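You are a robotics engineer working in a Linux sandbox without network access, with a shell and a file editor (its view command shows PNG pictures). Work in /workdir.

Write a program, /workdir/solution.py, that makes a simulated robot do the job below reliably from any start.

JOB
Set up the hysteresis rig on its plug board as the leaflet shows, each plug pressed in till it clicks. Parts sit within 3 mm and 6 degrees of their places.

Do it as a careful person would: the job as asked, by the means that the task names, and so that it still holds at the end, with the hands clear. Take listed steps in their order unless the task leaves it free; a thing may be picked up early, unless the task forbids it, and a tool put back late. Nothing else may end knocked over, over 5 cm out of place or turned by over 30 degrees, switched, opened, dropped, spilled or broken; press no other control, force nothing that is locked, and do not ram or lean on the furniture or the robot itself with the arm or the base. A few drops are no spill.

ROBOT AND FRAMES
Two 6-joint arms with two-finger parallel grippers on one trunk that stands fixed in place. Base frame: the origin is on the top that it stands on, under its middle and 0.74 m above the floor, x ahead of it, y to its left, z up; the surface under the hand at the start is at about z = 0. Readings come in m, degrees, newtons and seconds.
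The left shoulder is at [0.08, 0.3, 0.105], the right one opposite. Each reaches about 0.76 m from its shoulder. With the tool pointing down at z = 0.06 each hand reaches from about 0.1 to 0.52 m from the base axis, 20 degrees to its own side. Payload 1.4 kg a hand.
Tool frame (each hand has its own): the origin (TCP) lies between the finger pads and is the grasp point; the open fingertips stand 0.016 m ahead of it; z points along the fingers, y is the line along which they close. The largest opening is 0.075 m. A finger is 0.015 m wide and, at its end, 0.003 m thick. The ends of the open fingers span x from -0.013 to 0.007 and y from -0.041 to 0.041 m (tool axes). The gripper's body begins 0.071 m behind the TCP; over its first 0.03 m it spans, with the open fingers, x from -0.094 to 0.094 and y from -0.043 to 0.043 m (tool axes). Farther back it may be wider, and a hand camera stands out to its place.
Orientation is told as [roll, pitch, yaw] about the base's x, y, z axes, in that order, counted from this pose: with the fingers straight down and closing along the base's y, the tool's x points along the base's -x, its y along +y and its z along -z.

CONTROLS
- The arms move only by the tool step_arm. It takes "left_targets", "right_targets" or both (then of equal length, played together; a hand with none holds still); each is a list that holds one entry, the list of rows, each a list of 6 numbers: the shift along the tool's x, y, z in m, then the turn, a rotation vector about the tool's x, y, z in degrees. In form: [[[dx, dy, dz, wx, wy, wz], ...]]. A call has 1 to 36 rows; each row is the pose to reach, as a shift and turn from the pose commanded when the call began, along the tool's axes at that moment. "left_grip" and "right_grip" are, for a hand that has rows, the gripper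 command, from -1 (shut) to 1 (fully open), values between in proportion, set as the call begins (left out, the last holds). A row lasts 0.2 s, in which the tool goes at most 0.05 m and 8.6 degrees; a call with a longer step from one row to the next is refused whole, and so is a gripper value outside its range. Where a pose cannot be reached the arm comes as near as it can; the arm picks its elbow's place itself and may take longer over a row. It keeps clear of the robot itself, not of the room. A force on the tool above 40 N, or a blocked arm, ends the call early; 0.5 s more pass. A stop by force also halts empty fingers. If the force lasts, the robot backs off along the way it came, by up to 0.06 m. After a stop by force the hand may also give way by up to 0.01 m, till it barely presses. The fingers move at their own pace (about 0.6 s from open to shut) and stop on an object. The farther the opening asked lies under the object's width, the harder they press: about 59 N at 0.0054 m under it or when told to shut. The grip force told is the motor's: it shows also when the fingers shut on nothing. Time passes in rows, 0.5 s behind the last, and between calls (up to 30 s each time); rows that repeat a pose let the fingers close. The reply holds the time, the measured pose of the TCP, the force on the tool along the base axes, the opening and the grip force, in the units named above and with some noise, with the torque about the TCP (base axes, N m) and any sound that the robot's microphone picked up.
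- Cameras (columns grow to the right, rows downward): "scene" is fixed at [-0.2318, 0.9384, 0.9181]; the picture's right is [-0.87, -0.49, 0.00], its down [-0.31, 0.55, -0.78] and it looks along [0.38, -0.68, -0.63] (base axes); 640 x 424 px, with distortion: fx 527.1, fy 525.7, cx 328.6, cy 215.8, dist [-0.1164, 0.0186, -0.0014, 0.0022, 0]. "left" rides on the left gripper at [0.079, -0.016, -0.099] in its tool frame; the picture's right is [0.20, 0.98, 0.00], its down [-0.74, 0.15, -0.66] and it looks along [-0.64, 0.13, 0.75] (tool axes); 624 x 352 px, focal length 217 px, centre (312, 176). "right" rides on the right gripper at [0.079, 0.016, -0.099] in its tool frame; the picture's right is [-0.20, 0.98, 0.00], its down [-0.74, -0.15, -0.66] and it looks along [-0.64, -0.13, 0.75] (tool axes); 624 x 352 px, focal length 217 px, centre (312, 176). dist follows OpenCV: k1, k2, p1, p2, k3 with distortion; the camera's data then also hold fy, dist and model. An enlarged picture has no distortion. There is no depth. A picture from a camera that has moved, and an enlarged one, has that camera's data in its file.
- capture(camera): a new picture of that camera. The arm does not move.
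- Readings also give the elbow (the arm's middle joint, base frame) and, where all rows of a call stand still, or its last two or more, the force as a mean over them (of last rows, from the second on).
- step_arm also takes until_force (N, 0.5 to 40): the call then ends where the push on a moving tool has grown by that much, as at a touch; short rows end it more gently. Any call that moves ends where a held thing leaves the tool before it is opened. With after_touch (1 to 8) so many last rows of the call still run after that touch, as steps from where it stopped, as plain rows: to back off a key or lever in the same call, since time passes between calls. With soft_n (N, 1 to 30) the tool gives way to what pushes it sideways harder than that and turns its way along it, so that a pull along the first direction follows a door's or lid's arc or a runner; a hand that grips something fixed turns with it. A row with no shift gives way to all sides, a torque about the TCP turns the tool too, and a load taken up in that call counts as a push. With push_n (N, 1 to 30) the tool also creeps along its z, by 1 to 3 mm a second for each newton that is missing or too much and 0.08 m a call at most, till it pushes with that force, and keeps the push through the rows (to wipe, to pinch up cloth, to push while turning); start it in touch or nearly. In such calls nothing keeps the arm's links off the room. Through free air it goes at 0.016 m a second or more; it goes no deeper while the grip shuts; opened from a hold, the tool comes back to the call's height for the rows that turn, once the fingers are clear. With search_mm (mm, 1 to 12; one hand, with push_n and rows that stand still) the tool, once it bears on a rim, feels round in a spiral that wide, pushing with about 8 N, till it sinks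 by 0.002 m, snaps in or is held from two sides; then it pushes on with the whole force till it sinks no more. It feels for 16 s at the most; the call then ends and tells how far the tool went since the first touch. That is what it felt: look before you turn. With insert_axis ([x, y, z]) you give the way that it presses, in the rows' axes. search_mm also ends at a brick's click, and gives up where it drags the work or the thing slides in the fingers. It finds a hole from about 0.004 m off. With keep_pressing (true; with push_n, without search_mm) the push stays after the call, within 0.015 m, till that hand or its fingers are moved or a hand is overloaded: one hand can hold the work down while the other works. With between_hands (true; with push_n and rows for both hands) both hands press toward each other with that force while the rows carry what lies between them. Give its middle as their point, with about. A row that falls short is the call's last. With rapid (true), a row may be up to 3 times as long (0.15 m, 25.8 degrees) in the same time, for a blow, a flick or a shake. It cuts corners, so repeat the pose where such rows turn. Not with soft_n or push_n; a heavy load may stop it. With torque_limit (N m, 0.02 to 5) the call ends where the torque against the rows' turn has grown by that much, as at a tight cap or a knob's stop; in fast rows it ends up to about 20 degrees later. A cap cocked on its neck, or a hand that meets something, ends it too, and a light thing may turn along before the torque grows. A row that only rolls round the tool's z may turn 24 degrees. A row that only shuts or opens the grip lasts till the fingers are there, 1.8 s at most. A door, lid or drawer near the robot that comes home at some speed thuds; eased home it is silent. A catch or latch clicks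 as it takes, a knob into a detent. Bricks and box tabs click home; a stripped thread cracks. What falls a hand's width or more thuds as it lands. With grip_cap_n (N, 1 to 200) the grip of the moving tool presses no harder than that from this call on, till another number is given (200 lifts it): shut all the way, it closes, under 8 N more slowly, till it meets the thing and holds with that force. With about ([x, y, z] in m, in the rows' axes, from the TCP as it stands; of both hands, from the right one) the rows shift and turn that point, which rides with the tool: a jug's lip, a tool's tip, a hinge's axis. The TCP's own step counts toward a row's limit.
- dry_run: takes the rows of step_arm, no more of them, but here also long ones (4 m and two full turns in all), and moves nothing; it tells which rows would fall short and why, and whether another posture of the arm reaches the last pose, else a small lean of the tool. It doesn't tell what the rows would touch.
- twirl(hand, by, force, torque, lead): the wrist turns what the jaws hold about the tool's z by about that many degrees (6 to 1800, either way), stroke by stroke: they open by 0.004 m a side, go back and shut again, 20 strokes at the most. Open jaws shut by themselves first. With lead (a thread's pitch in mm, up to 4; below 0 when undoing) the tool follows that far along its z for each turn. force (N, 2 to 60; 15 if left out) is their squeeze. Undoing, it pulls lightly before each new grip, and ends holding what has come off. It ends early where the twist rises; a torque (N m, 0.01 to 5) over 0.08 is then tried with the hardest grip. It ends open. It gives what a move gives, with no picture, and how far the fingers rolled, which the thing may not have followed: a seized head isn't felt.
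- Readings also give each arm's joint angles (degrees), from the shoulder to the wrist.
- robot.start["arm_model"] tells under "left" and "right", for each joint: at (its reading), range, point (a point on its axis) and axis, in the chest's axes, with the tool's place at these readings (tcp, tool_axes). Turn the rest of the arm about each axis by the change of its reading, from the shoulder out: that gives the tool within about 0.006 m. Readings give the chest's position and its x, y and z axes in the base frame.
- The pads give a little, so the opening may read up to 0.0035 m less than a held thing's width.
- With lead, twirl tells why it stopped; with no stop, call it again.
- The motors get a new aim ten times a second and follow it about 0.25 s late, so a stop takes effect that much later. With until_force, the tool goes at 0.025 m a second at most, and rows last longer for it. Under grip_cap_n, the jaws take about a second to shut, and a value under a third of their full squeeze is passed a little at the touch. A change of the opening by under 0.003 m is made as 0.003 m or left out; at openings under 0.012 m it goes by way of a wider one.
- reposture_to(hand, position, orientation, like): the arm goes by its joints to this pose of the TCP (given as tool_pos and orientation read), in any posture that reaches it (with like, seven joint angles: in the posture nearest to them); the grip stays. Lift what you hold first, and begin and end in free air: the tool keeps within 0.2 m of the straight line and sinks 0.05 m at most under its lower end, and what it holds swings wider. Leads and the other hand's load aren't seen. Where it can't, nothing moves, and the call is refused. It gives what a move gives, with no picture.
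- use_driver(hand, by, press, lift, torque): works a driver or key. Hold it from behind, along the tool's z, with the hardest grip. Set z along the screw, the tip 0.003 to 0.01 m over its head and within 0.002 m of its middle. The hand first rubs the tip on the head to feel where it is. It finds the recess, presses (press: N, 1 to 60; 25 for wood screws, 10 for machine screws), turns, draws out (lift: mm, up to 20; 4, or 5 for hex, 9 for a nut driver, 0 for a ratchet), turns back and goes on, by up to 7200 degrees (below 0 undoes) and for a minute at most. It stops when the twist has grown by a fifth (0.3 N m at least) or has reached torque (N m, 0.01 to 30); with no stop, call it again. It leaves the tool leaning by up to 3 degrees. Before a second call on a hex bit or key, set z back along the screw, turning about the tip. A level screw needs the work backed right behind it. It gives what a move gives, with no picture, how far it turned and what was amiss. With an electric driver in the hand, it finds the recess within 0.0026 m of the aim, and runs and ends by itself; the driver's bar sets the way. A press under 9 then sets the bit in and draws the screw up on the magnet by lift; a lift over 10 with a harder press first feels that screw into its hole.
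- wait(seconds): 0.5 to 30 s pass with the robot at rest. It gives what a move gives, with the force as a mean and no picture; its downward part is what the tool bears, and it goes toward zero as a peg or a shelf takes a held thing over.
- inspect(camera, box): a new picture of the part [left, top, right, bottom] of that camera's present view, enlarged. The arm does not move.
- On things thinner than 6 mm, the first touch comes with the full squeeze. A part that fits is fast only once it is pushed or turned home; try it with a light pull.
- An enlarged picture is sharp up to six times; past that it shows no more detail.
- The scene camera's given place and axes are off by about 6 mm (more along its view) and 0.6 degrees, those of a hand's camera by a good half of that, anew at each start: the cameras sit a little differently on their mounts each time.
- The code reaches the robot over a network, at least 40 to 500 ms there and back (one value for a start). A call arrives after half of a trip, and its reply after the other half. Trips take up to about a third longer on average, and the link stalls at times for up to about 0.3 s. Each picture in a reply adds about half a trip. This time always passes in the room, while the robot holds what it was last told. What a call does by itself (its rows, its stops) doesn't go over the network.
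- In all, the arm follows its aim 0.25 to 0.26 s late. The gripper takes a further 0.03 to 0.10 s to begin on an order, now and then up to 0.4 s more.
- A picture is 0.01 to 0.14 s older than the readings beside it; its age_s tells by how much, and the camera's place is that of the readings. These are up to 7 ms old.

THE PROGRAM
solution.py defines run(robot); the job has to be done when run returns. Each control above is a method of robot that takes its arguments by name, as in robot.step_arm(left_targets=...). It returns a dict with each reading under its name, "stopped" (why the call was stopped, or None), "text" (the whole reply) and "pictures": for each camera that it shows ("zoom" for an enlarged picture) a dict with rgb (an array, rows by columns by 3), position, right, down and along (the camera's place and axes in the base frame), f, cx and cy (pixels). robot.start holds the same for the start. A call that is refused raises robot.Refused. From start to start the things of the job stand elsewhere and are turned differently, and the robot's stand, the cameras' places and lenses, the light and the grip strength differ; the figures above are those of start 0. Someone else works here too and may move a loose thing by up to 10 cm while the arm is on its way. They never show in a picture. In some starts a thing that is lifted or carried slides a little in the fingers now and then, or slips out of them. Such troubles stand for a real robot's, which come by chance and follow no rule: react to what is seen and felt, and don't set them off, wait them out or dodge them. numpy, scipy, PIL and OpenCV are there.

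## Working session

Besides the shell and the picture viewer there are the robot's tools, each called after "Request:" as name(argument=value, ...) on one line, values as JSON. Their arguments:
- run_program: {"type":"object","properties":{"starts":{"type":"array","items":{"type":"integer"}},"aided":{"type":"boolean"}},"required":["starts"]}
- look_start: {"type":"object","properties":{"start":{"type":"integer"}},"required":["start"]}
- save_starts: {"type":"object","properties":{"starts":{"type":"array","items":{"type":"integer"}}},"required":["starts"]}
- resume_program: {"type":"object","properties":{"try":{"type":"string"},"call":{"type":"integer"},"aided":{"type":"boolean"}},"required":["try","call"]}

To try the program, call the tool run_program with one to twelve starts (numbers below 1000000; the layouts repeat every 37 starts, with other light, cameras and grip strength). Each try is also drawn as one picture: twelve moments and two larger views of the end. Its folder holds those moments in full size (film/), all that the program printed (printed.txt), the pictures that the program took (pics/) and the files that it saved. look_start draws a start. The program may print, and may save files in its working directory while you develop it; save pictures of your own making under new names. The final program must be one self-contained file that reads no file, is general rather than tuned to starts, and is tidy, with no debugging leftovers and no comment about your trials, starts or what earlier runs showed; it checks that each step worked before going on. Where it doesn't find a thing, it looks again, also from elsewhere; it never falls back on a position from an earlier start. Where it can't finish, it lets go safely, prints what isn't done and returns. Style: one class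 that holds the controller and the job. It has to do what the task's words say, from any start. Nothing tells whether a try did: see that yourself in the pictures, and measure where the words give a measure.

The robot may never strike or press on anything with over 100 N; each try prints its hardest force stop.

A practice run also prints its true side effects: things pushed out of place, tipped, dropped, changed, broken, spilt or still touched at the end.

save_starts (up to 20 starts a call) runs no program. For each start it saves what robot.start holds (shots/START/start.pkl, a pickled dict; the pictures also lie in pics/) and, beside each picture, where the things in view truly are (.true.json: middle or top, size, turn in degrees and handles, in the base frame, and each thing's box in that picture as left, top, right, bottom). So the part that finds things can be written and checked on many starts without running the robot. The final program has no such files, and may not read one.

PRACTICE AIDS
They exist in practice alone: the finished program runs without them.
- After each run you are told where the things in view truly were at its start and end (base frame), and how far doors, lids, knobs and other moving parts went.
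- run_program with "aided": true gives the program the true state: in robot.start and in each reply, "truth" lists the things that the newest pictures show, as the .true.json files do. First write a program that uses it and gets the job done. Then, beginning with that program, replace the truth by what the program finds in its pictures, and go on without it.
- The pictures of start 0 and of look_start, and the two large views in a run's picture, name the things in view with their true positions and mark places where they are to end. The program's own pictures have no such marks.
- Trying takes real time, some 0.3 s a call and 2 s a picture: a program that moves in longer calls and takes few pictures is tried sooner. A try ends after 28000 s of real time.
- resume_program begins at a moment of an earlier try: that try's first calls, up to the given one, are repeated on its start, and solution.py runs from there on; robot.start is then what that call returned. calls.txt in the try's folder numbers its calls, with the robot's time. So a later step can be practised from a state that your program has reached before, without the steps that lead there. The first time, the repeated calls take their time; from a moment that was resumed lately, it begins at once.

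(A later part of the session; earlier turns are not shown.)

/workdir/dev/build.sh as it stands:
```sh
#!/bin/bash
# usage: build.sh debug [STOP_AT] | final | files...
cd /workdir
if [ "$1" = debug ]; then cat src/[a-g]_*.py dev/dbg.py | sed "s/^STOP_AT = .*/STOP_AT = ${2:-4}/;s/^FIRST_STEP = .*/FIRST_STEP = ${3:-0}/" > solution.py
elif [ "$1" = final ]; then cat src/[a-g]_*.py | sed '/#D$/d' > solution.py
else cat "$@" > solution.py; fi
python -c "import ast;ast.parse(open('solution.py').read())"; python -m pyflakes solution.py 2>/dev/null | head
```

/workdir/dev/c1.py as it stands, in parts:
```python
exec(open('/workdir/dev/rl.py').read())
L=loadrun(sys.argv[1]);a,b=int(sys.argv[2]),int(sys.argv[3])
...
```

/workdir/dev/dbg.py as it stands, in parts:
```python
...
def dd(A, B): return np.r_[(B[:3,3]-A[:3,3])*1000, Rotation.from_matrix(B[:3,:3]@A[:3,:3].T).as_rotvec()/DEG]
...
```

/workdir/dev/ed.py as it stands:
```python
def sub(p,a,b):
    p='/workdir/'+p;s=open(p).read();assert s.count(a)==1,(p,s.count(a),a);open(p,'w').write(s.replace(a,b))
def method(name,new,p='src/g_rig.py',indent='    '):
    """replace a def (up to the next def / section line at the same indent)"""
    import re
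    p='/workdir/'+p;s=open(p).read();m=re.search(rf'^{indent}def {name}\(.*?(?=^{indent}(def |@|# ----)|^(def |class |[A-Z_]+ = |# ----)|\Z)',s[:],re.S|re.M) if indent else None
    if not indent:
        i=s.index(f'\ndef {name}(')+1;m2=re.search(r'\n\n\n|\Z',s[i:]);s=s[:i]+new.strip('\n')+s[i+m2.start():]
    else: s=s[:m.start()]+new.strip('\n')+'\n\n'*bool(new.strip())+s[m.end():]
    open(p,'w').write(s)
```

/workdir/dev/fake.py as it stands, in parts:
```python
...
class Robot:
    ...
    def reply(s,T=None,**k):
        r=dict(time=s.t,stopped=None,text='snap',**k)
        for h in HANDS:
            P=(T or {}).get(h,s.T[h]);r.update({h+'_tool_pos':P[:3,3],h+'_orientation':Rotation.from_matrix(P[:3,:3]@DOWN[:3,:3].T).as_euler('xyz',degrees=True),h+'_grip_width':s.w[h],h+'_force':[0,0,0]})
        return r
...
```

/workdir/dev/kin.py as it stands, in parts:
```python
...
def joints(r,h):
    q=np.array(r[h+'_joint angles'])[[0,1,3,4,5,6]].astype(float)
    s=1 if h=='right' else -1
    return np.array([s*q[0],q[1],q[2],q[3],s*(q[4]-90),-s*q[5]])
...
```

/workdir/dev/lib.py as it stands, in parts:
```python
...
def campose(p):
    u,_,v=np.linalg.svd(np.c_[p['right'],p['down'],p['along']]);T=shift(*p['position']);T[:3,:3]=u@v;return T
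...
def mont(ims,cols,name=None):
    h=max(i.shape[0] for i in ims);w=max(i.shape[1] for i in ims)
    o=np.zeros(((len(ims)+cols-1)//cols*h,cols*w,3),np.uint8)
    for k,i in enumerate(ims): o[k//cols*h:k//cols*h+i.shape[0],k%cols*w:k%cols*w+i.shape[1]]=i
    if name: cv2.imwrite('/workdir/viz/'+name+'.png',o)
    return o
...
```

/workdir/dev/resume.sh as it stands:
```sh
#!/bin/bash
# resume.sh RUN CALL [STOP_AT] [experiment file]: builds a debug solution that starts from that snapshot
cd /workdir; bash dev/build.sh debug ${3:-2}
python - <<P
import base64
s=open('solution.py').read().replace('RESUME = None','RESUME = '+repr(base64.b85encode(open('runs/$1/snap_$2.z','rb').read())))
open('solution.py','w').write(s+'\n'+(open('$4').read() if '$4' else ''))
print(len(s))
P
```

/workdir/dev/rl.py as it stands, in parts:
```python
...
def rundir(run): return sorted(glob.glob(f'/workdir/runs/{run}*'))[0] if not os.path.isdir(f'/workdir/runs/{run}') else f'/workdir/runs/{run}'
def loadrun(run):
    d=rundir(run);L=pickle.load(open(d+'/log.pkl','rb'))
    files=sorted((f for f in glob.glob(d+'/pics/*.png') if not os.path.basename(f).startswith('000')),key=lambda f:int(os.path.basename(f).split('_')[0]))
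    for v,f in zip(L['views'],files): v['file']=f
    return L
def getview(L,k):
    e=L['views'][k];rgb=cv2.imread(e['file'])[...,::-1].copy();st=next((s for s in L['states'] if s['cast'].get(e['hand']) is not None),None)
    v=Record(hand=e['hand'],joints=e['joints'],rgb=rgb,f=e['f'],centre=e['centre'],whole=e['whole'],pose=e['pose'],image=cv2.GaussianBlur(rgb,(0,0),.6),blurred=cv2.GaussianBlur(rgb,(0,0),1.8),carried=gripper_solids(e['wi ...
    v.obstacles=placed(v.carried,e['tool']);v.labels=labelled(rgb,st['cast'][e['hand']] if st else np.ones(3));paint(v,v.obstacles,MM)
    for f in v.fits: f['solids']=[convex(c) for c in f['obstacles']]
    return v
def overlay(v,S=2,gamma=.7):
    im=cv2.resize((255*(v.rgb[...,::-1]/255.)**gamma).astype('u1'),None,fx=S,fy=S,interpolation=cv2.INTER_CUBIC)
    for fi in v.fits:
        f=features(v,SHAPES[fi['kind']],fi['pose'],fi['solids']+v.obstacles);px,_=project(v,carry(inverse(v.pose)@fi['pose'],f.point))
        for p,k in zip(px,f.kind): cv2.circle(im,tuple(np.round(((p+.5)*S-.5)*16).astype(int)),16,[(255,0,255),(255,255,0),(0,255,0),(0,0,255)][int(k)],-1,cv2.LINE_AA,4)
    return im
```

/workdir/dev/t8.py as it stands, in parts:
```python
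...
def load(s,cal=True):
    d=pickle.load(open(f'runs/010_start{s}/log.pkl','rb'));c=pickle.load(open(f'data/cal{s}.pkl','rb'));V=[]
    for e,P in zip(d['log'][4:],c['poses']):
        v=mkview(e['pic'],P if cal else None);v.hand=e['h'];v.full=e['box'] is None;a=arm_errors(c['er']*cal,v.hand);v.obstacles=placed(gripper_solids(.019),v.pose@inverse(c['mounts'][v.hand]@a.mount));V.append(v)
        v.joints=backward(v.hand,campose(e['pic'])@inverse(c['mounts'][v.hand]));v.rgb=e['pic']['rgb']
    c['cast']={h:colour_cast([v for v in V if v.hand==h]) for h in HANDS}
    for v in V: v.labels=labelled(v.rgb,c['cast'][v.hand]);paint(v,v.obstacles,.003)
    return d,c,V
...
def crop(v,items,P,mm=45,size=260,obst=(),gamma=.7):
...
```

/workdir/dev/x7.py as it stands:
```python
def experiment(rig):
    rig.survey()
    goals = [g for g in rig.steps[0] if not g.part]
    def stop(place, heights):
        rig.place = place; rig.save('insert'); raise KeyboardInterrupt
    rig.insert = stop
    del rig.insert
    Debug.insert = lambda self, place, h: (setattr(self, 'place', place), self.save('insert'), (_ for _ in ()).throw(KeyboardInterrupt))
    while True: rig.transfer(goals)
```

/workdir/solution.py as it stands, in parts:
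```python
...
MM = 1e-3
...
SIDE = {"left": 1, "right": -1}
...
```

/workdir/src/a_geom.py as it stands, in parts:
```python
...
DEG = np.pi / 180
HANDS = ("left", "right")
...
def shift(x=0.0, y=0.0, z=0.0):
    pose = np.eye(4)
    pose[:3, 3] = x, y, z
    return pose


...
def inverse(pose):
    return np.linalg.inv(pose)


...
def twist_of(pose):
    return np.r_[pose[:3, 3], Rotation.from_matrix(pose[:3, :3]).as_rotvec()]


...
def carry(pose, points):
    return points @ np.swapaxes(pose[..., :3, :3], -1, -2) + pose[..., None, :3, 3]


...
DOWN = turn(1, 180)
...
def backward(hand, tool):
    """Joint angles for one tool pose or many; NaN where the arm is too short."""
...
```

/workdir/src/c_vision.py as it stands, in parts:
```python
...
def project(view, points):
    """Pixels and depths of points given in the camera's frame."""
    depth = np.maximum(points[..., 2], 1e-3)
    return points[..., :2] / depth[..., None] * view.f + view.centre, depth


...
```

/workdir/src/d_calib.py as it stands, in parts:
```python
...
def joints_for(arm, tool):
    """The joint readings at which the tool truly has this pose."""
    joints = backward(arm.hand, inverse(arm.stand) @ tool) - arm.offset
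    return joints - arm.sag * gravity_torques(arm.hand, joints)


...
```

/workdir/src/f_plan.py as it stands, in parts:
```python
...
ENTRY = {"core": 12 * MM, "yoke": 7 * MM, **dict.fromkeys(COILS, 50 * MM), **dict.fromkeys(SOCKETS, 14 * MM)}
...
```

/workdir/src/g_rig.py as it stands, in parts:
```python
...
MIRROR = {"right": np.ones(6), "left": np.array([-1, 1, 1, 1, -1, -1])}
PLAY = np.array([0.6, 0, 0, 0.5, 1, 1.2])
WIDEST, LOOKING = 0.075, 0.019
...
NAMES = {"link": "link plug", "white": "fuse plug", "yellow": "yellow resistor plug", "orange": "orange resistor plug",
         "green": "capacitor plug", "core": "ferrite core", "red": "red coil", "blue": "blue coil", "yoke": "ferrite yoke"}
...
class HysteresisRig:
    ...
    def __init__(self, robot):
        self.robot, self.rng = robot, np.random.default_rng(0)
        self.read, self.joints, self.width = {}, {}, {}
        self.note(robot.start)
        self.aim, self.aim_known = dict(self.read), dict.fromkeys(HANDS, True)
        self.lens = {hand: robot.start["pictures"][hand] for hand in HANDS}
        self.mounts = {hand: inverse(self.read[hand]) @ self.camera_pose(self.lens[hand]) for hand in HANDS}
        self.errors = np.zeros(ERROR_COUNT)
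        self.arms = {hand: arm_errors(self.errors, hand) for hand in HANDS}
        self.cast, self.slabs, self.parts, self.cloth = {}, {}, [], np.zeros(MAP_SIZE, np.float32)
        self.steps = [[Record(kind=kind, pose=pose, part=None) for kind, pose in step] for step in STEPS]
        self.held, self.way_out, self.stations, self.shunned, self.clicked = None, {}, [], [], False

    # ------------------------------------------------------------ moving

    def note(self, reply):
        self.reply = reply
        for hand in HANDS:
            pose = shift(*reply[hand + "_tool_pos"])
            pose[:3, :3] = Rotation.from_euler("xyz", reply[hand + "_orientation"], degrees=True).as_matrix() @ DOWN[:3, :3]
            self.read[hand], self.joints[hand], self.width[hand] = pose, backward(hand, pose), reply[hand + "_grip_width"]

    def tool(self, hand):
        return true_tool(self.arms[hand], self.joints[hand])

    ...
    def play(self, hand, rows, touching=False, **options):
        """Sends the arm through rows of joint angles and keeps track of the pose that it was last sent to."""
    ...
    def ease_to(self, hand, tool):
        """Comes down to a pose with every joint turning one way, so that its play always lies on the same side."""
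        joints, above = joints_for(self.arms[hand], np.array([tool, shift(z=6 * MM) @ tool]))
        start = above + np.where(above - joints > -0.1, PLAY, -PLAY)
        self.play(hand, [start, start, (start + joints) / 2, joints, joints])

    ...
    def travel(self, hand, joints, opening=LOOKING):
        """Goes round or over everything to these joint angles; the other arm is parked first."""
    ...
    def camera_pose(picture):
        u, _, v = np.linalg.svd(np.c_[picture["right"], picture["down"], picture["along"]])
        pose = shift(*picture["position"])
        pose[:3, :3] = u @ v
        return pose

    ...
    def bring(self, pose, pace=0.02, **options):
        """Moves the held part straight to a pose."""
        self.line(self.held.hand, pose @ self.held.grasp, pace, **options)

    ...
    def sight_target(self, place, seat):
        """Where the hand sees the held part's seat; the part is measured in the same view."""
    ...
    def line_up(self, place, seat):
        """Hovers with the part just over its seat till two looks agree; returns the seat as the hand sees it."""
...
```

```bash
cd /workdir && export OMP_NUM_THREADS=1 && cat dev/x2.py | head -50; cat runs/020_start1/pics/$(ls runs/020_start1/pics | grep json | tail -1)
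```

```text
SURVEY = [(0, 8, 107, 80, -39, -34), (-37, 5, 88, 82, -45, -83), (49, 1, 86, 79, 11, -87), (30, -31, 128, 25, 44, -93),
          (52, -13, 100, 77, -5, -32), (42, -8, 102, 79, 20, 107), (2, 13, 80, 74, 36, 99), (-7, -16, 95, 77, 14, 78),
          (-35, -9, 93, 80, -17, 7)]
PARK = (-40, -15, 105, 80, 0, 0)
import pickle
def mirrored(hand, joints):
    return np.array(joints, float) * (1 if hand == "right" else np.array([-1, 1, 1, 1, -1, -1]))
def told(r,h):
    T=shift(*r[h+'_tool_pos']);T[:3,:3]=Rotation.from_euler('xyz',r[h+'_orientation'],degrees=True).as_matrix()@DOWN[:3,:3];return T
def run(robot):
    r=robot.start;log=[]
    def go(h,q,**k):
        nonlocal r
        T0=told(r,h);q0=backward(h,T0)
        for n in range(1,80):
            P=forward(h,q0+np.linspace(0,1,n+1)[:,None]*(q-q0))
            if all(apart(a,b)[0]<.04 and apart(a,b)[1]<8 for a,b in zip(P,P[1:])): break
        rows=[(twist_of(inverse(T0)@p)/[1,1,1,DEG,DEG,DEG]).tolist() for p in list(P[1:])+[P[-1]]*k.pop('hold',1)]
        if len(rows)>36: go(h,(q+q0)/2,**k);return go(h,q,**k)
        r=robot.step_arm(**{h+'_targets':[rows]},**k)
        if r['stopped'] or 'reach' in r['text']: print(r['stopped'],q)
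    def pic(h,box,tag):
        p=robot.inspect(camera=h,box=box)['pictures']['zoom'] if box else robot.capture(camera=h)['pictures'][h]
        log.append(dict(h=h,tag=tag,box=box,pic=p,T=told(r,h),width=r[h+'_grip_width']))
    for h in HANDS:
        go(h,mirrored(h,PARK))
        pic(h,[156,130,468,306],'finger')
        go(h,mirrored(h,PARK),hold=4,**{h+'_grip':-.5})
        pic(h,[208,140,416,257],'finger')
    for h in HANDS:
        for q in SURVEY[::-1]:
            go(h,mirrored(h,q))
            for box in ([0,0,312,176],[312,0,624,176],None): pic(h,box,'survey')
        go(h,mirrored(h,PARK))
    pickle.dump(dict(start=robot.start,log=log),open('log.pkl','wb'))
{"position": [0.4056, -0.1051, 0.1429], "right": [-0.9885, 0.1361, 0.0657], "down": [0.1293, 0.5369, 0.8337], "along": [0.0782, 0.8326, -0.5484], "f": 1292.1, "cx": 73.4, "cy": 155.1, "age_s": 0.034}
```

```bash
cd /workdir && export OMP_NUM_THREADS=1 && cat > dev/c2.py <<'E'
exec(open('/workdir/dev/lib.py').read())
for s in (1,2,3,4):
    L=pickle.load(open(f'/workdir/runs/010_start{s}/log.pkl','rb'))
    st=L['start']
    for h in HANDS:
        T0=shift(*st[h+'_tool_pos']);T0[:3,:3]=Rotation.from_euler('xyz',st[h+'_orientation'],degrees=True).as_matrix()@DOWN[:3,:3]
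        m0=(inverse(T0)@campose(st['pictures'][h]))
        E=[e for e in L['log'] if e['h']==h and e['tag']=='survey'][::3]
        A=np.concatenate([np.c_[e['T'][:3,:3],np.eye(3)] for e in E]);b=np.concatenate([np.array(e['pic']['position'])-e['T'][:3,3] for e in E])
        x=np.linalg.lstsq(A,b,rcond=None)[0]
        ms=np.array([twist_of(inverse(m0)@inverse(e['T'])@campose(e['pic'])) for e in E])
        print(s,h,'m0',m0[:3,3]*1e3,'m',x[:3]*1e3,'b',x[3:]*1e3,'res',(A@x-b).std()*1e3,'rot',ms[:,3:].mean(0)/DEG,ms[:,3:].std(0)/DEG)
E
python dev/c2.py
```

```text
1 left m0 [  79.43  -16.51 -100.69] m [ 79.03 -16.44 -99.33] b [-0.43  0.06  1.36] res 0.15496843664475396 rot [-0.    0.06  0.01] [0.05 0.05 0.04]
1 right m0 [ 78.25  17.43 -98.01] m [ 78.98  16.42 -99.44] b [ 0.75  1.15 -1.05] res 0.15910749272195168 rot [ 0.1  -0.02  0.01] [0.07 0.04 0.05]
2 left m0 [  78.79  -16.94 -100.94] m [ 79.05 -16.37 -99.46] b [ 0.01 -0.69  1.36] res 0.1409953924753774 rot [-0.06 -0.04  0.02] [0.04 0.04 0.03]
2 right m0 [ 80.35  17.02 -98.23] m [ 79.09  16.44 -99.5 ] b [-1.41  0.7  -1.33] res 0.18021628634815792 rot [ 0.01  0.02 -0.03] [0.06 0.06 0.05]
3 left m0 [  78.44  -17.11 -100.59] m [ 79.   -16.45 -99.43] b [ 0.46 -0.12  1.31] res 0.1371426159768753 rot [-0.03 -0.09 -0.05] [0.06 0.07 0.06]
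3 right m0 [ 79.92  15.39 -98.52] m [ 79.05  16.34 -99.51] b [-1.2  -0.84 -1.19] res 0.1430279641286736 rot [-0.1  -0.1   0.02] [0.06 0.06 0.04]
4 left m0 [  78.4   -16.35 -100.69] m [ 78.97 -16.37 -99.26] b [ 0.43 -0.05  1.5 ] res 0.1674650901248627 rot [ 0.02 -0.01 -0.02] [0.04 0.02 0.04]
4 right m0 [ 80.02  15.15 -98.58] m [ 79.15  16.38 -99.46] b [-0.61 -1.31 -1.12] res 0.13312262975784397 rot [ 0.02 -0.02  0.03] [0.04 0.03 0.05]
```

```bash
cd /workdir && export OMP_NUM_THREADS=1 && sed -i 's/for s in (1,2,3,4):/for s in (0,9,10,13,15,18):/' dev/c2.py && python dev/c2.py | cut -c1-110; python - <<'E'
exec(open('dev/ed.py').read())
p='src/g_rig.py'
sub(p,'''        self.read, self.joints, self.width = {}, {}, {}
        self.note(robot.start)
        self.aim, self.aim_known = dict(self.read), dict.fromkeys(HANDS, True)
        self.lens = {hand: robot.start["pictures"][hand] for hand in HANDS}
        self.mounts = {hand: inverse(self.read[hand]) @ self.camera_pose(self.lens[hand]) for hand in HANDS}
''','''        self.lens = {hand: robot.start["pictures"][hand] for hand in HANDS}
        self.read, self.joints, self.width, self.mounts, self.zero = {}, {}, {}, {}, dict.fromkeys(HANDS, 0)
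        self.note(robot.start)
        for hand in HANDS:
            # The tool's readings lie a steady bit beside the cameras' places, and are brought in line with them.
            self.mounts[hand] = inverse(self.read[hand]) @ self.camera_pose(self.lens[hand])
            self.zero[hand] = self.read[hand][:3, :3] @ (self.mounts[hand][:3, 3] - CAMERA_PLACE[hand])
            self.mounts[hand][:3, 3] = CAMERA_PLACE[hand]
        self.note(robot.start)
        self.aim, self.aim_known = dict(self.read), dict.fromkeys(HANDS, True)
''')
sub(p,'pose = shift(*reply[hand + "_tool_pos"])','pose = shift(*np.array(reply[hand + "_tool_pos"]) + self.zero[hand])')
sub(p,'PLAY = np.array','CAMERA_PLACE = {hand: np.array([79.05, -16.4 * side, -99.45]) * MM for hand, side in SIDE.items()}\nPLAY = np.array')
E
bash dev/build.sh debug 1; cat dev/x7.py >> solution.py
```

```text
0 left m0 [  79.34  -16.91 -100.29] m [ 79.29 -16.52 -99.24] b [ 0.21 -0.4   0.92] res 0.16872629263579494 rot
0 right m0 [ 80.17  16.83 -98.48] m [ 78.98  16.43 -99.48] b [-1.18  0.2  -0.96] res 0.13508263656444688 rot [
9 left m0 [  78.55  -15.99 -100.81] m [ 78.99 -16.47 -99.39] b [0.3  0.24 1.02] res 0.16297917635605536 rot [0
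9 right m0 [ 79.17  15.5  -98.34] m [ 78.95  16.3  -99.36] b [-0.22 -1.13 -0.82] res 0.18579626460044654 rot [
10 left m0 [  79.03  -15.85 -100.93] m [ 79.07 -16.38 -99.35] b [-0.02  0.68  1.45] res 0.16221563755722807 ro
10 right m0 [ 77.55  15.71 -98.38] m [ 79.07  16.44 -99.46] b [ 1.25 -0.8  -1.21] res 0.14634006112480524 rot 
13 left m0 [  79.61  -16.23 -100.88] m [ 79.02 -16.38 -99.52] b [-0.5  -0.05  1.35] res 0.16414471565969774 ro
13 right m0 [ 78.58  17.74 -98.26] m [ 78.98  16.33 -99.38] b [ 0.44  1.48 -1.09] res 0.1471554201240907 rot [
15 left m0 [  79.04  -16.61 -100.19] m [ 78.99 -16.44 -99.35] b [-0.21 -0.4   0.93] res 0.11842818901090987 ro
15 right m0 [ 79.47  17.24 -98.77] m [ 79.13  16.52 -99.85] b [-0.31  0.83 -1.1 ] res 0.15921149066696516 rot 
18 left m0 [  78.84  -17.21 -100.79] m [ 78.89 -16.4  -99.21] b [ 0.02 -0.63  1.54] res 0.1412841509336703 rot
18 right m0 [ 80.27  16.99 -98.43] m [ 79.02  16.45 -99.68] b [-1.25  0.62 -1.39] res 0.17266506948079127 rot 
```

Request:
run_program(starts=[1,5])

```text
start 1: the program ran to its end; ended at 107 s after 85 calls; force stops 0; side effects: loop link1 is still touched; picture: runs/021_start1/film.png
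truly, at the start (base frame, m): plug board middle [0.38, -0.094, 0.019], turned -86.0 degrees; ferrite core middle [0.446, 0.119, 0.043], turned 159.0 degrees; red coil middle [0.363, 0.267, 0.028], turned 80.0 degrees; blue coil middle [0.285, 0.288, 0.025], turned 87.0 degrees; ferrite yoke middle [0.245, 0.182, 0.019], turned 134.0 degrees; fuse plug middle [0.355, -0.442, 0.027], turned -90.0 degrees; yellow resistor plug middle [0.289, -0.39, 0.027], turned -90.0 degrees; orange resistor plug middle [0.352, -0.284, 0.009], turned -115.0 degrees; capacitor plug middle [0.42, -0.282, 0.009], turned -103.0 degrees; link plug middle [0.289, -0.338, 0.027], turned -90.0 degrees; link plug middle [0.289, -0.442, 0.027], turned -90.0 degrees; link plug middle [0.264, -0.517, 0.009], turned -75.0 degrees; link plug middle [0.421, -0.39, 0.027], turned -90.0 degrees; link plug middle [0.502, -0.325, 0.009], turned 4.0 degrees; plug block middle [0.355, -0.39, 0.01], turned -90.0 degrees; coil board middle [0.355, 0.19, 0.004], turned -90.0 degrees
truly, at the end (base frame, m): plug board middle [0.38, -0.094, 0.019], turned -86.0 degrees; ferrite core middle [0.446, 0.119, 0.043], turned 159.0 degrees; red coil middle [0.363, 0.267, 0.028], turned 80.0 degrees; blue coil middle [0.285, 0.288, 0.025], turned 87.0 degrees; ferrite yoke middle [0.245, 0.182, 0.019], turned 134.0 degrees; fuse plug middle [0.355, -0.442, 0.027], turned -90.0 degrees; yellow resistor plug middle [0.289, -0.39, 0.027], turned -90.0 degrees; orange resistor plug middle [0.352, -0.284, 0.009], turned -115.0 degrees; capacitor plug middle [0.42, -0.282, 0.009], turned -103.0 degrees; link plug middle [0.289, -0.338, 0.027], turned -90.0 degrees; link plug middle [0.289, -0.442, 0.057], turned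 -90.0 degrees; link plug middle [0.264, -0.517, 0.009], turned -75.0 degrees; link plug middle [0.421, -0.39, 0.027], turned -90.0 degrees; link plug middle [0.502, -0.325, 0.009], turned 4.0 degrees; plug block middle [0.355, -0.39, 0.01], turned -90.0 degrees; blue t-shirt middle [0.287, 0.473, 0.044], its own corners (two of the hem, then the upper outer ends) [[0.193, 0.464, 0.003], [0.297, 0.491, 0.002], [0.206, 0.344, 0.012], [0.218, 0.532, 0.001]], the middle of its top edge [0.397, 0.44, 0.005], 12% lying open
stopped for debugging
done 0 cpu 18

start 5: the program ran to its end; ended at 111 s after 85 calls; force stops 0; side effects: loop link2 is still touched; picture: runs/021_start5/film.png
truly, at the start (base frame, m): plug board middle [0.364, 0.017, 0.019], turned -88.0 degrees; ferrite core middle [0.427, 0.338, 0.043], turned -150.0 degrees; red coil middle [0.423, 0.252, 0.028], turned 73.0 degrees; blue coil middle [0.348, 0.337, 0.028], turned -92.0 degrees; ferrite yoke middle [0.259, 0.323, 0.022], turned -57.0 degrees; fuse plug middle [0.355, -0.342, 0.027], turned -90.0 degrees; yellow resistor plug middle [0.289, -0.29, 0.027], turned -90.0 degrees; orange resistor plug middle [0.421, -0.238, 0.027], turned -90.0 degrees; capacitor plug middle [0.245, -0.188, 0.009], turned 176.0 degrees; link plug middle [0.23, -0.253, 0.009], turned 89.0 degrees; link plug middle [0.207, -0.369, 0.009], turned 115.0 degrees; link plug middle [0.355, -0.29, 0.027], turned -90.0 degrees; link plug middle [0.421, -0.29, 0.027], turned -90.0 degrees; link plug middle [0.303, -0.411, 0.009], turned -155.0 degrees; plug block middle [0.355, -0.29, 0.01], turned -90.0 degrees; coil board middle [0.342, 0.295, 0.004], turned -92.0 degrees
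truly, at the end (base frame, m): plug board middle [0.364, 0.017, 0.019], turned -88.0 degrees; ferrite core middle [0.427, 0.338, 0.043], turned -150.0 degrees; red coil middle [0.423, 0.252, 0.028], turned 73.0 degrees; blue coil middle [0.348, 0.337, 0.028], turned -92.0 degrees; ferrite yoke middle [0.259, 0.323, 0.022], turned -57.0 degrees; fuse plug middle [0.355, -0.342, 0.027], turned -90.0 degrees; yellow resistor plug middle [0.289, -0.29, 0.027], turned -90.0 degrees; orange resistor plug middle [0.421, -0.238, 0.027], turned -90.0 degrees; capacitor plug middle [0.245, -0.188, 0.009], turned 176.0 degrees; link plug middle [0.23, -0.253, 0.009], turned 89.0 degrees; link plug middle [0.207, -0.369, 0.009], turned 115.0 degrees; link plug middle [0.355, -0.289, 0.058], turned -90.0 degrees; link plug middle [0.421, -0.29, 0.027], turned -90.0 degrees; link plug middle [0.303, -0.411, 0.009], turned -155.0 degrees; plug block middle [0.355, -0.29, 0.01], turned -90.0 degrees; blue t-shirt middle [0.287, 0.573, 0.044], its own corners (two of the hem, then the upper outer ends) [[0.193, 0.564, 0.003], [0.297, 0.591, 0.002], [0.206, 0.444, 0.012], [0.218, 0.632, 0.001]], the middle of its top edge [0.397, 0.54, 0.005], 12% lying open
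stopped for debugging
done 0 cpu 28
```

```bash
cd /workdir && export OMP_NUM_THREADS=1 && cat > dev/x9.py <<'E'
def experiment(rig):
    place = rig.place; hand = rig.held.hand; kind = rig.held.part.kind
    seat, above = inverse(rig.slabs[place.on]) @ place.pose, shift(z=ENTRY[kind] + 0.018)
    rig.travel(hand, joints_for(rig.arms[hand], place.pose @ above @ rig.held.grasp))
    A = rig.aim[hand].copy(); qa = backward(hand, A)
    def go(d, rows=1, tag=''):
        rig.play(hand, [backward(hand, shift(*np.array(d) * MM) @ A)] * rows, True)
        print('S', tag, np.array(d), dd(A, rig.read[hand])[:3], (rig.joints[hand] - backward(hand, rig.aim[hand])).round(2).tolist(), np.array(rig.reply[hand + '_force']), file=rig.out)
    for axis in (0, 1, 2):
        for v in [0, .5, 1, 1.5, 2, 2.5, 3, 3.5, 4, 3.5, 3, 2.5, 2, 1.5, 1, .5, 0]:
            go(np.eye(3)[axis] * v)
    go((0, 0, 0), 15, 'long'); go((0, 0, 0), 15, 'long')
E
bash dev/resume.sh 021_start1 85 2 dev/x9.py
```

```text
305352
```

Request:
resume_program(try="021_start1", call=85)

```text
start 1: the program ran to its end; ended at 165 s after 54 calls; force stops 0; side effects: loop link1 is still touched; picture: runs/022_start1/film.png
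truly, at the start (base frame, m): plug board middle [0.38, -0.094, 0.019], turned -86.0 degrees; ferrite core middle [0.446, 0.119, 0.043], turned 159.0 degrees; red coil middle [0.363, 0.267, 0.028], turned 80.0 degrees; blue coil middle [0.285, 0.288, 0.025], turned 87.0 degrees; ferrite yoke middle [0.245, 0.182, 0.019], turned 134.0 degrees; fuse plug middle [0.355, -0.442, 0.027], turned -90.0 degrees; yellow resistor plug middle [0.289, -0.39, 0.027], turned -90.0 degrees; orange resistor plug middle [0.352, -0.284, 0.009], turned -115.0 degrees; capacitor plug middle [0.42, -0.282, 0.009], turned -103.0 degrees; link plug middle [0.289, -0.338, 0.027], turned -90.0 degrees; link plug middle [0.289, -0.442, 0.027], turned -90.0 degrees; link plug middle [0.264, -0.517, 0.009], turned -75.0 degrees; link plug middle [0.421, -0.39, 0.027], turned -90.0 degrees; link plug middle [0.502, -0.325, 0.009], turned 4.0 degrees; plug block middle [0.355, -0.39, 0.01], turned -90.0 degrees; coil board middle [0.355, 0.19, 0.004], turned -90.0 degrees
truly, at the end (base frame, m): plug board middle [0.38, -0.094, 0.019], turned -86.0 degrees; ferrite core middle [0.446, 0.119, 0.043], turned 159.0 degrees; red coil middle [0.363, 0.267, 0.028], turned 80.0 degrees; blue coil middle [0.285, 0.288, 0.025], turned 87.0 degrees; ferrite yoke middle [0.245, 0.182, 0.019], turned 134.0 degrees; fuse plug middle [0.355, -0.442, 0.027], turned -90.0 degrees; yellow resistor plug middle [0.289, -0.39, 0.027], turned -90.0 degrees; orange resistor plug middle [0.352, -0.284, 0.009], turned -115.0 degrees; capacitor plug middle [0.42, -0.282, 0.009], turned -103.0 degrees; link plug middle [0.289, -0.338, 0.027], turned -90.0 degrees; link plug middle [0.41, -0.001, 0.063], turned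 94.0 degrees; link plug middle [0.264, -0.517, 0.009], turned -75.0 degrees; link plug middle [0.421, -0.39, 0.027], turned -90.0 degrees; link plug middle [0.502, -0.325, 0.009], turned 4.0 degrees; blue t-shirt middle [0.287, 0.473, 0.044], its own corners (two of the hem, then the upper outer ends) [[0.193, 0.464, 0.003], [0.297, 0.491, 0.002], [0.206, 0.344, 0.012], [0.218, 0.532, 0.001]], the middle of its top edge [0.397, 0.44, 0.005], 12% lying open; coil board middle [0.355, 0.19, 0.004], turned -90.0 degrees
done 0 cpu 3
```

```bash
cd /workdir && grep "^S" runs/022_start1/trace.txt
```

```text
S  [0. 0. 0.] [ 1.1 -1.4  1.9] [-0.16, -0.38, 0.22, -0.14, 0.18, 0.02] [-0.1 -0.2  1.3]
S  [0.5 0.  0. ] [ 0.8 -1.2  1.2] [-0.07, -0.38, 0.37, -0.17, 0.21, -0.04] [0.8 0.7 2.1]
S  [1. 0. 0.] [ 0.6 -1.  -0.3] [0.02, -0.38, 0.71, -0.38, 0.24, -0.1] [-4.2 -2.8 -1.8]
S  [1.5 0.  0. ] [ 2.4  0.1 -0.5] [0.03, -0.14, 0.36, -0.5, 0.29, -0.16] [-5.7 -4.1 -2.4]
S  [2. 0. 0.] [ 2.4  0.1 -0.5] [0.07, -0.27, 0.59, -0.6, 0.29, -0.2] [-4.  -3.4 -1.4]
S  [2.5 0.  0. ] [ 2.4  0.2 -0.5] [0.12, -0.39, 0.78, -0.69, 0.3, -0.25] [-4.1 -3.9 -2.8]
S  [3. 0. 0.] [ 2.5  0.2 -0.5] [0.15, -0.49, 0.96, -0.78, 0.31, -0.28] [-3.9 -3.1 -2.7]
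S  [3.5 0.  0. ] [ 4.1  0.8 -1.1] [0.12, -0.1, 0.42, -0.6, 0.28, -0.15] [-5.4 -3.2 -1.4]
S  [4. 0. 0.] [ 4.1  0.9 -1.1] [0.14, -0.29, 0.76, -0.81, 0.21, -0.19] [-4.3 -4.4 -0.9]
S  [3.5 0.  0. ] [ 4.   0.9 -0.9] [0.11, -0.18, 0.52, -0.68, 0.2, -0.15] [ 0.5 -0.1  0.8]
S  [3. 0. 0.] [ 2.3  0.1 -2.6] [0.15, -0.13, 0.81, -0.61, 0.28, -0.2] [2.7 1.3 0.7]
S  [2.5 0.  0. ] [ 2.2  0.1 -2.7] [0.1, 0.09, 0.43, -0.35, 0.2, -0.03] [2.5 0.9 0.4]
S  [2. 0. 0.] [ 1.6 -0.5 -3.4] [0.06, 0.11, 0.56, -0.36, 0.22, -0.06] [5.2 3.3 1.5]
S  [1.5 0.  0. ] [ 0.5 -1.1 -4.1] [0.03, -0.07, 1.03, -0.56, 0.16, -0.01] [4.6 3.3 1.1]
S  [1. 0. 0.] [ 0.5 -1.1 -4.1] [-0.01, 0.06, 0.81, -0.45, 0.15, 0.03] [4.3 3.7 1.4]
S  [0.5 0.  0. ] [ 0.5 -1.2 -4. ] [-0.06, 0.17, 0.59, -0.34, 0.14, 0.08] [4.7 3.8 0.4]
S  [0. 0. 0.] [ 0.1 -1.2 -3.8] [-0.04, 0.28, 0.34, -0.15, 0.23, 0.07] [5.5 2.9 1.7]
S  [0. 0. 0.] [ 0.1 -1.2 -3.8] [-0.04, 0.28, 0.34, -0.15, 0.23, 0.07] [3.8 2.3 0.5]
S  [0.  0.5 0. ] [-0.1 -1.3 -3.6] [-0.08, 0.13, 0.56, -0.18, 0.2, 0.22] [5.1 3.6 1.5]
S  [0. 1. 0.] [-0.9 -0.3 -3.5] [0.02, -0.15, 1.03, -0.51, 0.18, 0.18] [ 0.2  0.3 -1.8]
S  [0.  1.5 0. ] [-1.1  1.5 -2.3] [0.15, -0.08, 0.63, -0.32, 0.15, 0.22] [-1.7 -1.1 -1.5]
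S  [0. 2. 0.] [-0.1  2.2 -1.3] [0.1, -0.25, 0.72, -0.59, 0.17, 0.2] [-1.7 -1.2 -1.5]
S  [0.  2.5 0. ] [-0.1  2.2 -1.3] [0.05, -0.35, 0.89, -0.65, 0.16, 0.24] [-0.9 -1.1 -1.1]
S  [0. 3. 0.] [ 0.9  2.9 -0.4] [-0.02, -0.2, 0.44, -0.45, 0.11, 0.38] [-4.  -4.6 -1. ]
S  [0.  3.5 0. ] [ 0.7  3.9 -0.8] [0.04, -0.17, 0.48, -0.54, 0.12, 0.32] [-3.2 -3.9 -1.8]
S  [0. 4. 0.] [ 0.7  4.  -0.8] [0.0, -0.25, 0.62, -0.59, 0.12, 0.36] [-4.4 -4.  -1.9]
S  [0.  3.5 0. ] [ 0.7  4.  -0.8] [0.05, -0.15, 0.44, -0.52, 0.13, 0.31] [-4.2 -3.3 -1.4]
S  [0. 3. 0.] [ 0.1  4.7 -0.6] [0.21, -0.05, 0.23, -0.45, 0.15, 0.15] [0.7 0.8 0.6]
S  [0.  2.5 0. ] [ 0.1  3.6 -1.4] [0.17, -0.02, 0.35, -0.46, 0.18, 0.13] [4.  2.9 2.1]
S  [0. 2. 0.] [-0.3  3.2 -1.9] [0.19, -0.01, 0.44, -0.49, 0.12, 0.12] [2.  2.4 1.5]
S  [0.  1.5 0. ] [-0.5  2.4 -2.1] [0.18, 0.06, 0.36, -0.36, 0.16, 0.06] [4.8 4.4 1.3]
S  [0. 1. 0.] [-0.9  2.4 -2.4] [0.27, 0.24, 0.11, -0.17, 0.19, 0.0] [3.4 3.5 1. ]
S  [0.  0.5 0. ] [-1.9  0.6 -3.2] [0.21, -0.01, 0.71, -0.3, 0.15, 0.01] [4.1 3.6 1.2]
S  [0. 0. 0.] [-2.   0.5 -3.2] [0.26, 0.05, 0.62, -0.27, 0.16, -0.04] [5.9 3.4 0.9]
S  [0. 0. 0.] [-2.   0.5 -3.2] [0.26, 0.05, 0.62, -0.27, 0.16, -0.04] [4.7 3.9 0.3]
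S  [0.  0.  0.5] [-1.7  0.3 -3.1] [0.22, 0.06, 0.69, -0.37, 0.17, -0.1] [4.1 2.5 0.8]
S  [0. 0. 1.] [-0.   1.1 -0.4] [0.18, -0.07, 0.44, -0.55, 0.22, -0.09] [ 0.8  2.  -0.1]
S  [0.  0.  1.5] [-0.   1.1 -0.5] [0.15, 0.02, 0.42, -0.53, 0.15, -0.05] [0.4 1.3 1.4]
S  [0. 0. 2.] [ 0.2  0.6 -0.3] [0.09, -0.05, 0.61, -0.66, 0.16, -0.08] [3.  2.8 1.4]
S  [0.  0.  2.5] [ 0.2  0.6 -0.3] [0.09, -0.07, 0.76, -0.79, 0.16, -0.08] [ 3.4  2.5 -0.1]
S  [0. 0. 3.] [0.2 0.2 0.5] [0.08, -0.06, 0.67, -0.65, 0.24, -0.06] [-1.5 -0.1 -1.6]
S  [0.  0.  3.5] [0.4 0.9 1.5] [0.12, -0.04, 0.52, -0.65, 0.21, -0.04] [-2.7 -2.1 -1.8]
S  [0. 0. 4.] [-0.4 -0.   1.4] [0.11, -0.26, 1.04, -0.82, 0.24, -0.09] [-4.6 -3.2 -2.1]
S  [0.  0.  3.5] [-0.4  0.1  1.6] [0.09, -0.3, 0.94, -0.75, 0.16, -0.08] [-0.9 -0.8 -1.7]
S  [0. 0. 3.] [-0.4  0.1  1.7] [0.09, -0.27, 0.76, -0.59, 0.16, -0.08] [-0.6 -1.3 -1.9]
S  [0.  0.  2.5] [-0.1 -0.2  1.5] [0.04, -0.24, 0.64, -0.49, 0.15, -0.03] [-1.1 -0.5 -1.5]
S  [0. 0. 2.] [-0.4  0.1  1.5] [0.09, -0.24, 0.52, -0.39, 0.16, -0.08] [1.7 0.6 1.1]
S  [0.  0.  1.5] [-0.6 -0.5  0.4] [0.06, -0.25, 0.67, -0.39, 0.19, -0.12] [1.5 1.5 1.1]
S  [0. 0. 1.] [-0.6 -0.5  0.4] [0.04, -0.12, 0.32, -0.1, 0.12, -0.08] [2.  2.4 1.6]
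S  [0.  0.  0.5] [-1.7 -1.2 -2.1] [0.08, -0.22, 0.93, -0.33, 0.17, -0.06] [5.2 3.  1.2]
S  [0. 0. 0.] [-2.1 -0.7 -2.4] [0.15, -0.2, 0.86, -0.26, 0.16, -0.03] [ 0.3 -0.9 -1.2]
S long [0 0 0] [-2.  -0.5 -2.3] [0.17, -0.13, 0.72, -0.2, 0.16, -0.05] [ 0.2 -1.2 -1.7]
S long [0 0 0] [-1.9 -0.5 -2.1] [0.18, -0.21, 0.81, -0.29, 0.23, -0.08] [-0.3 -0.3 -0.2]
```

```bash
cd /workdir && export OMP_NUM_THREADS=1 && cat > dev/x10.py <<'E'
def experiment(rig):
    place = rig.place; hand = rig.held.hand; kind = rig.held.part.kind
    seat, above = inverse(rig.slabs[place.on]) @ place.pose, shift(z=ENTRY[kind] + 0.018)
    rig.travel(hand, joints_for(rig.arms[hand], place.pose @ above @ rig.held.grasp))
    target = rig.line_up(place, seat)
    def off(t): return (inverse(t) @ rig.tool(hand) @ inverse(rig.held.grasp) @ shift(z=-.014))[:3, 3] / MM
    rng = np.random.default_rng(1)
    for k in range(30):
        d = rng.uniform(-1.5, 1.5, 2) * MM * (k > 7)
        T = target @ shift(*d)
        rig.bring(T @ shift(z=0.03), touching=True)
        rig.ease_to(hand, T @ shift(z=0.018) @ rig.held.grasp)
        t = rig.sight_target(place, seat); a, a0 = off(t), off(target)
        rig.bring(T @ shift(z=0.008), 0.005, touching=True)
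        lag = rig.lag(hand); t = rig.sight_target(place, seat)
        print('S', k, d / MM, 'hover vis', a, 'read', a0, 'contact vis', off(t), 'read', off(target), f'lag {lag / MM:.1f}', np.array(rig.reply[hand + '_force']), file=rig.out)
E
bash dev/resume.sh 021_start1 85 2 dev/x10.py
```

```text
305352
```

Request:
resume_program(try="021_start1", call=85)

```text
start 1: the program ran to its end; ended at 283 s after 157 calls; force stops 0; side effects: loop link1 is still touched; picture: runs/023_start1/film.png
truly, at the start (base frame, m): plug board middle [0.38, -0.094, 0.019], turned -86.0 degrees; ferrite core middle [0.446, 0.119, 0.043], turned 159.0 degrees; red coil middle [0.363, 0.267, 0.028], turned 80.0 degrees; blue coil middle [0.285, 0.288, 0.025], turned 87.0 degrees; ferrite yoke middle [0.245, 0.182, 0.019], turned 134.0 degrees; fuse plug middle [0.355, -0.442, 0.027], turned -90.0 degrees; yellow resistor plug middle [0.289, -0.39, 0.027], turned -90.0 degrees; orange resistor plug middle [0.352, -0.284, 0.009], turned -115.0 degrees; capacitor plug middle [0.42, -0.282, 0.009], turned -103.0 degrees; link plug middle [0.289, -0.338, 0.027], turned -90.0 degrees; link plug middle [0.289, -0.442, 0.027], turned -90.0 degrees; link plug middle [0.264, -0.517, 0.009], turned -75.0 degrees; link plug middle [0.421, -0.39, 0.027], turned -90.0 degrees; link plug middle [0.502, -0.325, 0.009], turned 4.0 degrees; plug block middle [0.355, -0.39, 0.01], turned -90.0 degrees; coil board middle [0.355, 0.19, 0.004], turned -90.0 degrees
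truly, at the end (base frame, m): plug board middle [0.38, -0.094, 0.019], turned -86.0 degrees; ferrite core middle [0.446, 0.119, 0.043], turned 159.0 degrees; red coil middle [0.363, 0.267, 0.028], turned 80.0 degrees; blue coil middle [0.285, 0.288, 0.025], turned 87.0 degrees; ferrite yoke middle [0.245, 0.182, 0.019], turned 134.0 degrees; fuse plug middle [0.355, -0.442, 0.027], turned -90.0 degrees; yellow resistor plug middle [0.289, -0.39, 0.027], turned -90.0 degrees; orange resistor plug middle [0.352, -0.284, 0.009], turned -115.0 degrees; capacitor plug middle [0.42, -0.282, 0.009], turned -103.0 degrees; link plug middle [0.289, -0.338, 0.027], turned -90.0 degrees; link plug middle [0.414, -0.001, 0.047], turned 93.0 degrees; link plug middle [0.264, -0.517, 0.009], turned -75.0 degrees; link plug middle [0.421, -0.39, 0.027], turned -90.0 degrees; link plug middle [0.502, -0.325, 0.009], turned 4.0 degrees; blue t-shirt middle [0.287, 0.473, 0.044], its own corners (two of the hem, then the upper outer ends) [[0.193, 0.464, 0.003], [0.297, 0.491, 0.002], [0.206, 0.344, 0.012], [0.218, 0.532, 0.001]], the middle of its top edge [0.397, 0.44, 0.005], 12% lying open; coil board middle [0.355, 0.19, 0.004], turned -90.0 degrees
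done 0 cpu 20
```

```bash
cd /workdir && grep "^S" runs/023_start1/trace.txt
```

```text
S 0 [0. 0.] hover vis [ 1.1 -0.4  2.5] read [ 1.1 -0.1  2.9] contact vis [ 1.1 -0.6 -0.8] read [ 0.5 -0.9 -1.7] lag 4.1 [3.5 2.1 9.5]
S 1 [-0.  0.] hover vis [-0.4 -1.4  0.5] read [-0.4 -1.1  1.1] contact vis [-1.3  0.  -3.4] read [-1.6 -0.4 -3.5] lag 2.2 [1.4 1.  3. ]
S 2 [-0. -0.] hover vis [ 1.1 -0.1  1.6] read [0.9 0.3 2.5] contact vis [ 1.2 -0.2 -0.7] read [ 0.8 -0.6 -1.4] lag 4.4 [2.7 1.8 7.3]
S 3 [ 0. -0.] hover vis [ 1.4 -0.8  1.5] read [ 1.5 -0.5  2.2] contact vis [ 0.9  0.6 -0.6] read [ 0.4  0.1 -1.5] lag 4.1 [3.4 1.3 9.1]
S 4 [ 0. -0.] hover vis [ 0.1 -0.3  3.7] read [0.1 0.1 4.2] contact vis [-1.2 -0.1 -4.5] read [-1.   0.4 -4.5] lag 1.3 [3.9 3.5 3.6]
S 5 [0. 0.] hover vis [ 0.  -0.9  2.6] read [-0.1 -0.5  3.4] contact vis [-1.2  0.2 -4. ] read [-1.4  0.2 -4. ] lag 1.9 [5.  3.8 2.1]
S 6 [-0.  0.] hover vis [-0.2  2.   6.1] read [-0.1  2.1  6. ] contact vis [-1.2  0.1 -4.4] read [-1.3 -0.1 -4.7] lag 1.5 [2.4 2.6 3.9]
S 7 [-0. -0.] hover vis [ 1.3 -1.4  2.5] read [ 1.4 -1.1  3.1] contact vis [ 1.1 -0.3 -0.4] read [ 0.7 -0.9 -0.9] lag 4.7 [3.3 2.  7.6]
S 8 [-1.1 -0.3] hover vis [-1.9 -0.7  3.3] read [-1.7 -0.7  3.7] contact vis [-1.  -0.2 -3.1] read [-1.1  0.  -3. ] lag 2.6 [3.  2.5 2.8]
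S 9 [-0.9 -0.7] hover vis [-1.3 -1.   4.8] read [-1.1 -0.7  5.2] contact vis [-0.4 -2.1 -0.3] read [-0.8 -2.4 -0.7] lag 4.9 [3.2 3.5 7.6]
S 10 [ 0.8 -0.7] hover vis [ 1.5 -0.4  6.5] read [ 1.6 -0.3  6.2] contact vis [ 1.   0.2 -0.2] read [ 0.5 -0.2 -1.3] lag 4.9 [3.  1.5 9.2]
S 11 [-0.   1.4] hover vis [0.  0.9 3.4] read [0.2 1.3 4.1] contact vis [-1.   0.4 -2.8] read [-0.7  0.7 -3.3] lag 2.6 [0.1 0.5 3.1]
S 12 [1.4 0.7] hover vis [0.1 1.8 5.9] read [0.1 2.  6. ] contact vis [ 1.1  1.5 -0.2] read [ 1.1  1.3 -1.1] lag 4.9 [4.1 3.4 8.5]
S 13 [ 0.1 -0.7] hover vis [ 0.4 -1.5  4.3] read [ 0.5 -1.2  4.4] contact vis [ 0.7 -1.  -0.2] read [ 0.9 -1.  -1.4] lag 4.6 [2.5 2.6 8.8]
S 14 [-1.   1.4] hover vis [-0.5  1.5  3.9] read [-0.5  1.8  4.2] contact vis [-0.1  2.  -0.2] read [-0.3  1.6 -1.2] lag 4.6 [2.9 2.6 9.9]
S 15 [ 0.  -1.2] hover vis [ 1.3 -3.1  2.3] read [ 1.1 -2.8  2.8] contact vis [ 1.  -1.9 -0.2] read [ 0.6 -2.1 -1.1] lag 4.5 [-3.5 -4.   4.8]
S 16 [0.4 0.8] hover vis [0.  1.  5.2] read [0.  1.2 5. ] contact vis [ 0.9  0.5 -0.2] read [ 0.9  0.5 -1.2] lag 4.6 [1.  0.4 8.4]
S 17 [0.3 1.3] hover vis [1.5 0.6 3.2] read [1.6 0.7 4. ] contact vis [ 0.9  1.5 -0.2] read [-0.1  0.7 -1.1] lag 5.0 [3.4 2.9 8.8]
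S 18 [-1.4  0.1] hover vis [-0.8 -0.3  2.2] read [-0.8 -0.   2.7] contact vis [-0.8 -0.1 -4.7] read [-0.9 -0.1 -4.5] lag 1.3 [4.9 3.9 5. ]
S 19 [-0.1 -1.3] hover vis [-0.6 -1.5  4.6] read [-0.7 -1.5  4.6] contact vis [ 0.4 -2.2 -0.1] read [ 0.2 -2.4 -1.3] lag 4.6 [2.8 2.4 9.9]
S 20 [0.4 1.1] hover vis [-0.2  1.4  4.6] read [-0.2  1.6  5.1] contact vis [ 0.1  1.6 -0.2] read [ 0.1  1.6 -0.9] lag 5.0 [1.7 2.1 7.6]
S 21 [ 0.3 -0.7] hover vis [0.5 0.4 6. ] read [0.4 0.6 5.8] contact vis [ 1.7 -0.3 -0.1] read [ 1.2 -0.6 -1.2] lag 4.5 [ 2.6  2.5 11.8]
S 22 [1. 0.] hover vis [ 2. -1.  2.] read [ 2.  -0.6  2.7] contact vis [ 1.5  0.1 -0.2] read [ 1.8  0.1 -1. ] lag 4.7 [ 3.4  3.5 10.2]
S 23 [0.  0.8] hover vis [ 1.  -0.9  2.1] read [ 1.  -0.7  2.9] contact vis [ 0.9  0.2 -0.1] read [ 1.2  0.4 -1.1] lag 4.8 [2.6 2.5 8.8]
S 24 [-1.1  1. ] hover vis [-1.2  0.5  1.7] read [-1.1  0.7  2.3] contact vis [-1.8  1.6 -0.1] read [-2.4  1.2 -0.9] lag 5.1 [3.5 2.7 9.1]
S 25 [0.5 0.9] hover vis [0.1 1.3 3.6] read [0.2 1.5 4.4] contact vis [ 0.7  1.5 -0.1] read [ 0.6  1.5 -0.7] lag 5.0 [3.  2.8 8.7]
S 26 [-0.9  0.9] hover vis [-0.9  0.3  2.9] read [-1.   0.7  3.3] contact vis [-0.9  0.4 -4.2] read [-1.   0.5 -4.2] lag 1.8 [4.6 4.5 3.7]
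S 27 [-0.9 -1.3] hover vis [-0.6 -0.6  3.4] read [-0.5 -0.4  3.6] contact vis [ 0.1 -1.6 -0. ] read [ 0.2 -1.6 -0.9] lag 5.0 [3.2 2.8 8. ]
S 28 [1.1 1.1] hover vis [1.2 1.2 3.6] read [1.1 1.5 3.9] contact vis [1.5 0.8 0. ] read [ 1.4  0.8 -0.8] lag 4.9 [-4.9 -2.8  2.5]
S 29 [ 1.1 -0.1] hover vis [ 1.7 -0.6  3.5] read [ 1.6 -0.3  4.2] contact vis [ 1.4 -0.1 -0.1] read [ 1.1 -0.2 -0.9] lag 5.1 [-2.2 -1.6  4.3]
```

```bash
cd /workdir && export OMP_NUM_THREADS=1 && cat > dev/crop.py <<'E'
exec(open('/workdir/dev/rl.py').read())
# crop.py RUN S k...: overlay crops round the held part's foot, raw beside overlay
L=loadrun(sys.argv[1]);S=float(sys.argv[2]);ims=[]
for k in map(int,sys.argv[3:]):
    v=getview(L,k);f=next(f for f in v.fits if f['kind'] in NAMES)
    c,_=project(v,carry(inverse(v.pose)@f['pose'],np.zeros((1,3))));c=((c[0]+.5)*S).astype(int)
    o=overlay(v,S);fits=v.fits;v.fits=[];r=overlay(v,S)
    for im in (r,o):
        im=cv2.getRectSubPix(im,(600,420),(float(c[0]),float(c[1])));cv2.putText(im,str(k),(5,20),0,.7,(0,0,255),2);ims.append(im)
mont(ims,2,'f')
E
python dev/crop.py 023_start1 2.5 7 11
```

```text
Traceback (most recent call last):
  File "/workdir/dev/crop.py", line 5, in <module>
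    v=getview(L,k);f=next(f for f in v.fits if f['kind'] in NAMES)
                     ~~~~^^^^^^^^^^^^^^^^^^^^^^^^^^^^^^^^^^^^^^^^^
StopIteration
```

```bash
cd /workdir && export OMP_NUM_THREADS=1 && python - <<'E'
exec(open('/workdir/dev/rl.py').read())
L=loadrun('023_start1');print(len(L['views']),[len(v['fits']) for v in L['views']][:12],[f['kind'] for f in L['views'][7]['fits']], NAMES.keys())
print(sorted(os.listdir(rundir('023_start1')+'/pics'))[:8], os.listdir(rundir('023_start1')))
E
```

```text
63 [2, 2, 2, 2, 2, 2, 2, 2, 2, 2, 2, 2] ['link', 'board'] dict_keys(['plug board', 'plug block', 'coil board', 'ferrite core', 'ferrite yoke', 'red coil', 'blue coil', 'fuse plug', 'yellow resistor plug', 'orange resistor plug', 'capacitor plug', 'link plug', 'hysteresis rig leaflet'])
['101_zoom.json', '101_zoom.png', '104_zoom.json', '104_zoom.png', '106_zoom.json', '106_zoom.png', '108_zoom.json', '108_zoom.png'] ['film', 'calls.txt', 'solution.py', 'trace.txt', 'printed.txt', 'pics', 'log.pkl', 'film.png']
```

```bash
cd /workdir && export OMP_NUM_THREADS=1 && sed -i "s/in NAMES)/in PART_COUNTS)/" dev/crop.py && python dev/crop.py 023_start1 2.5 11 12 && echo ok
```

```text
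ok
```

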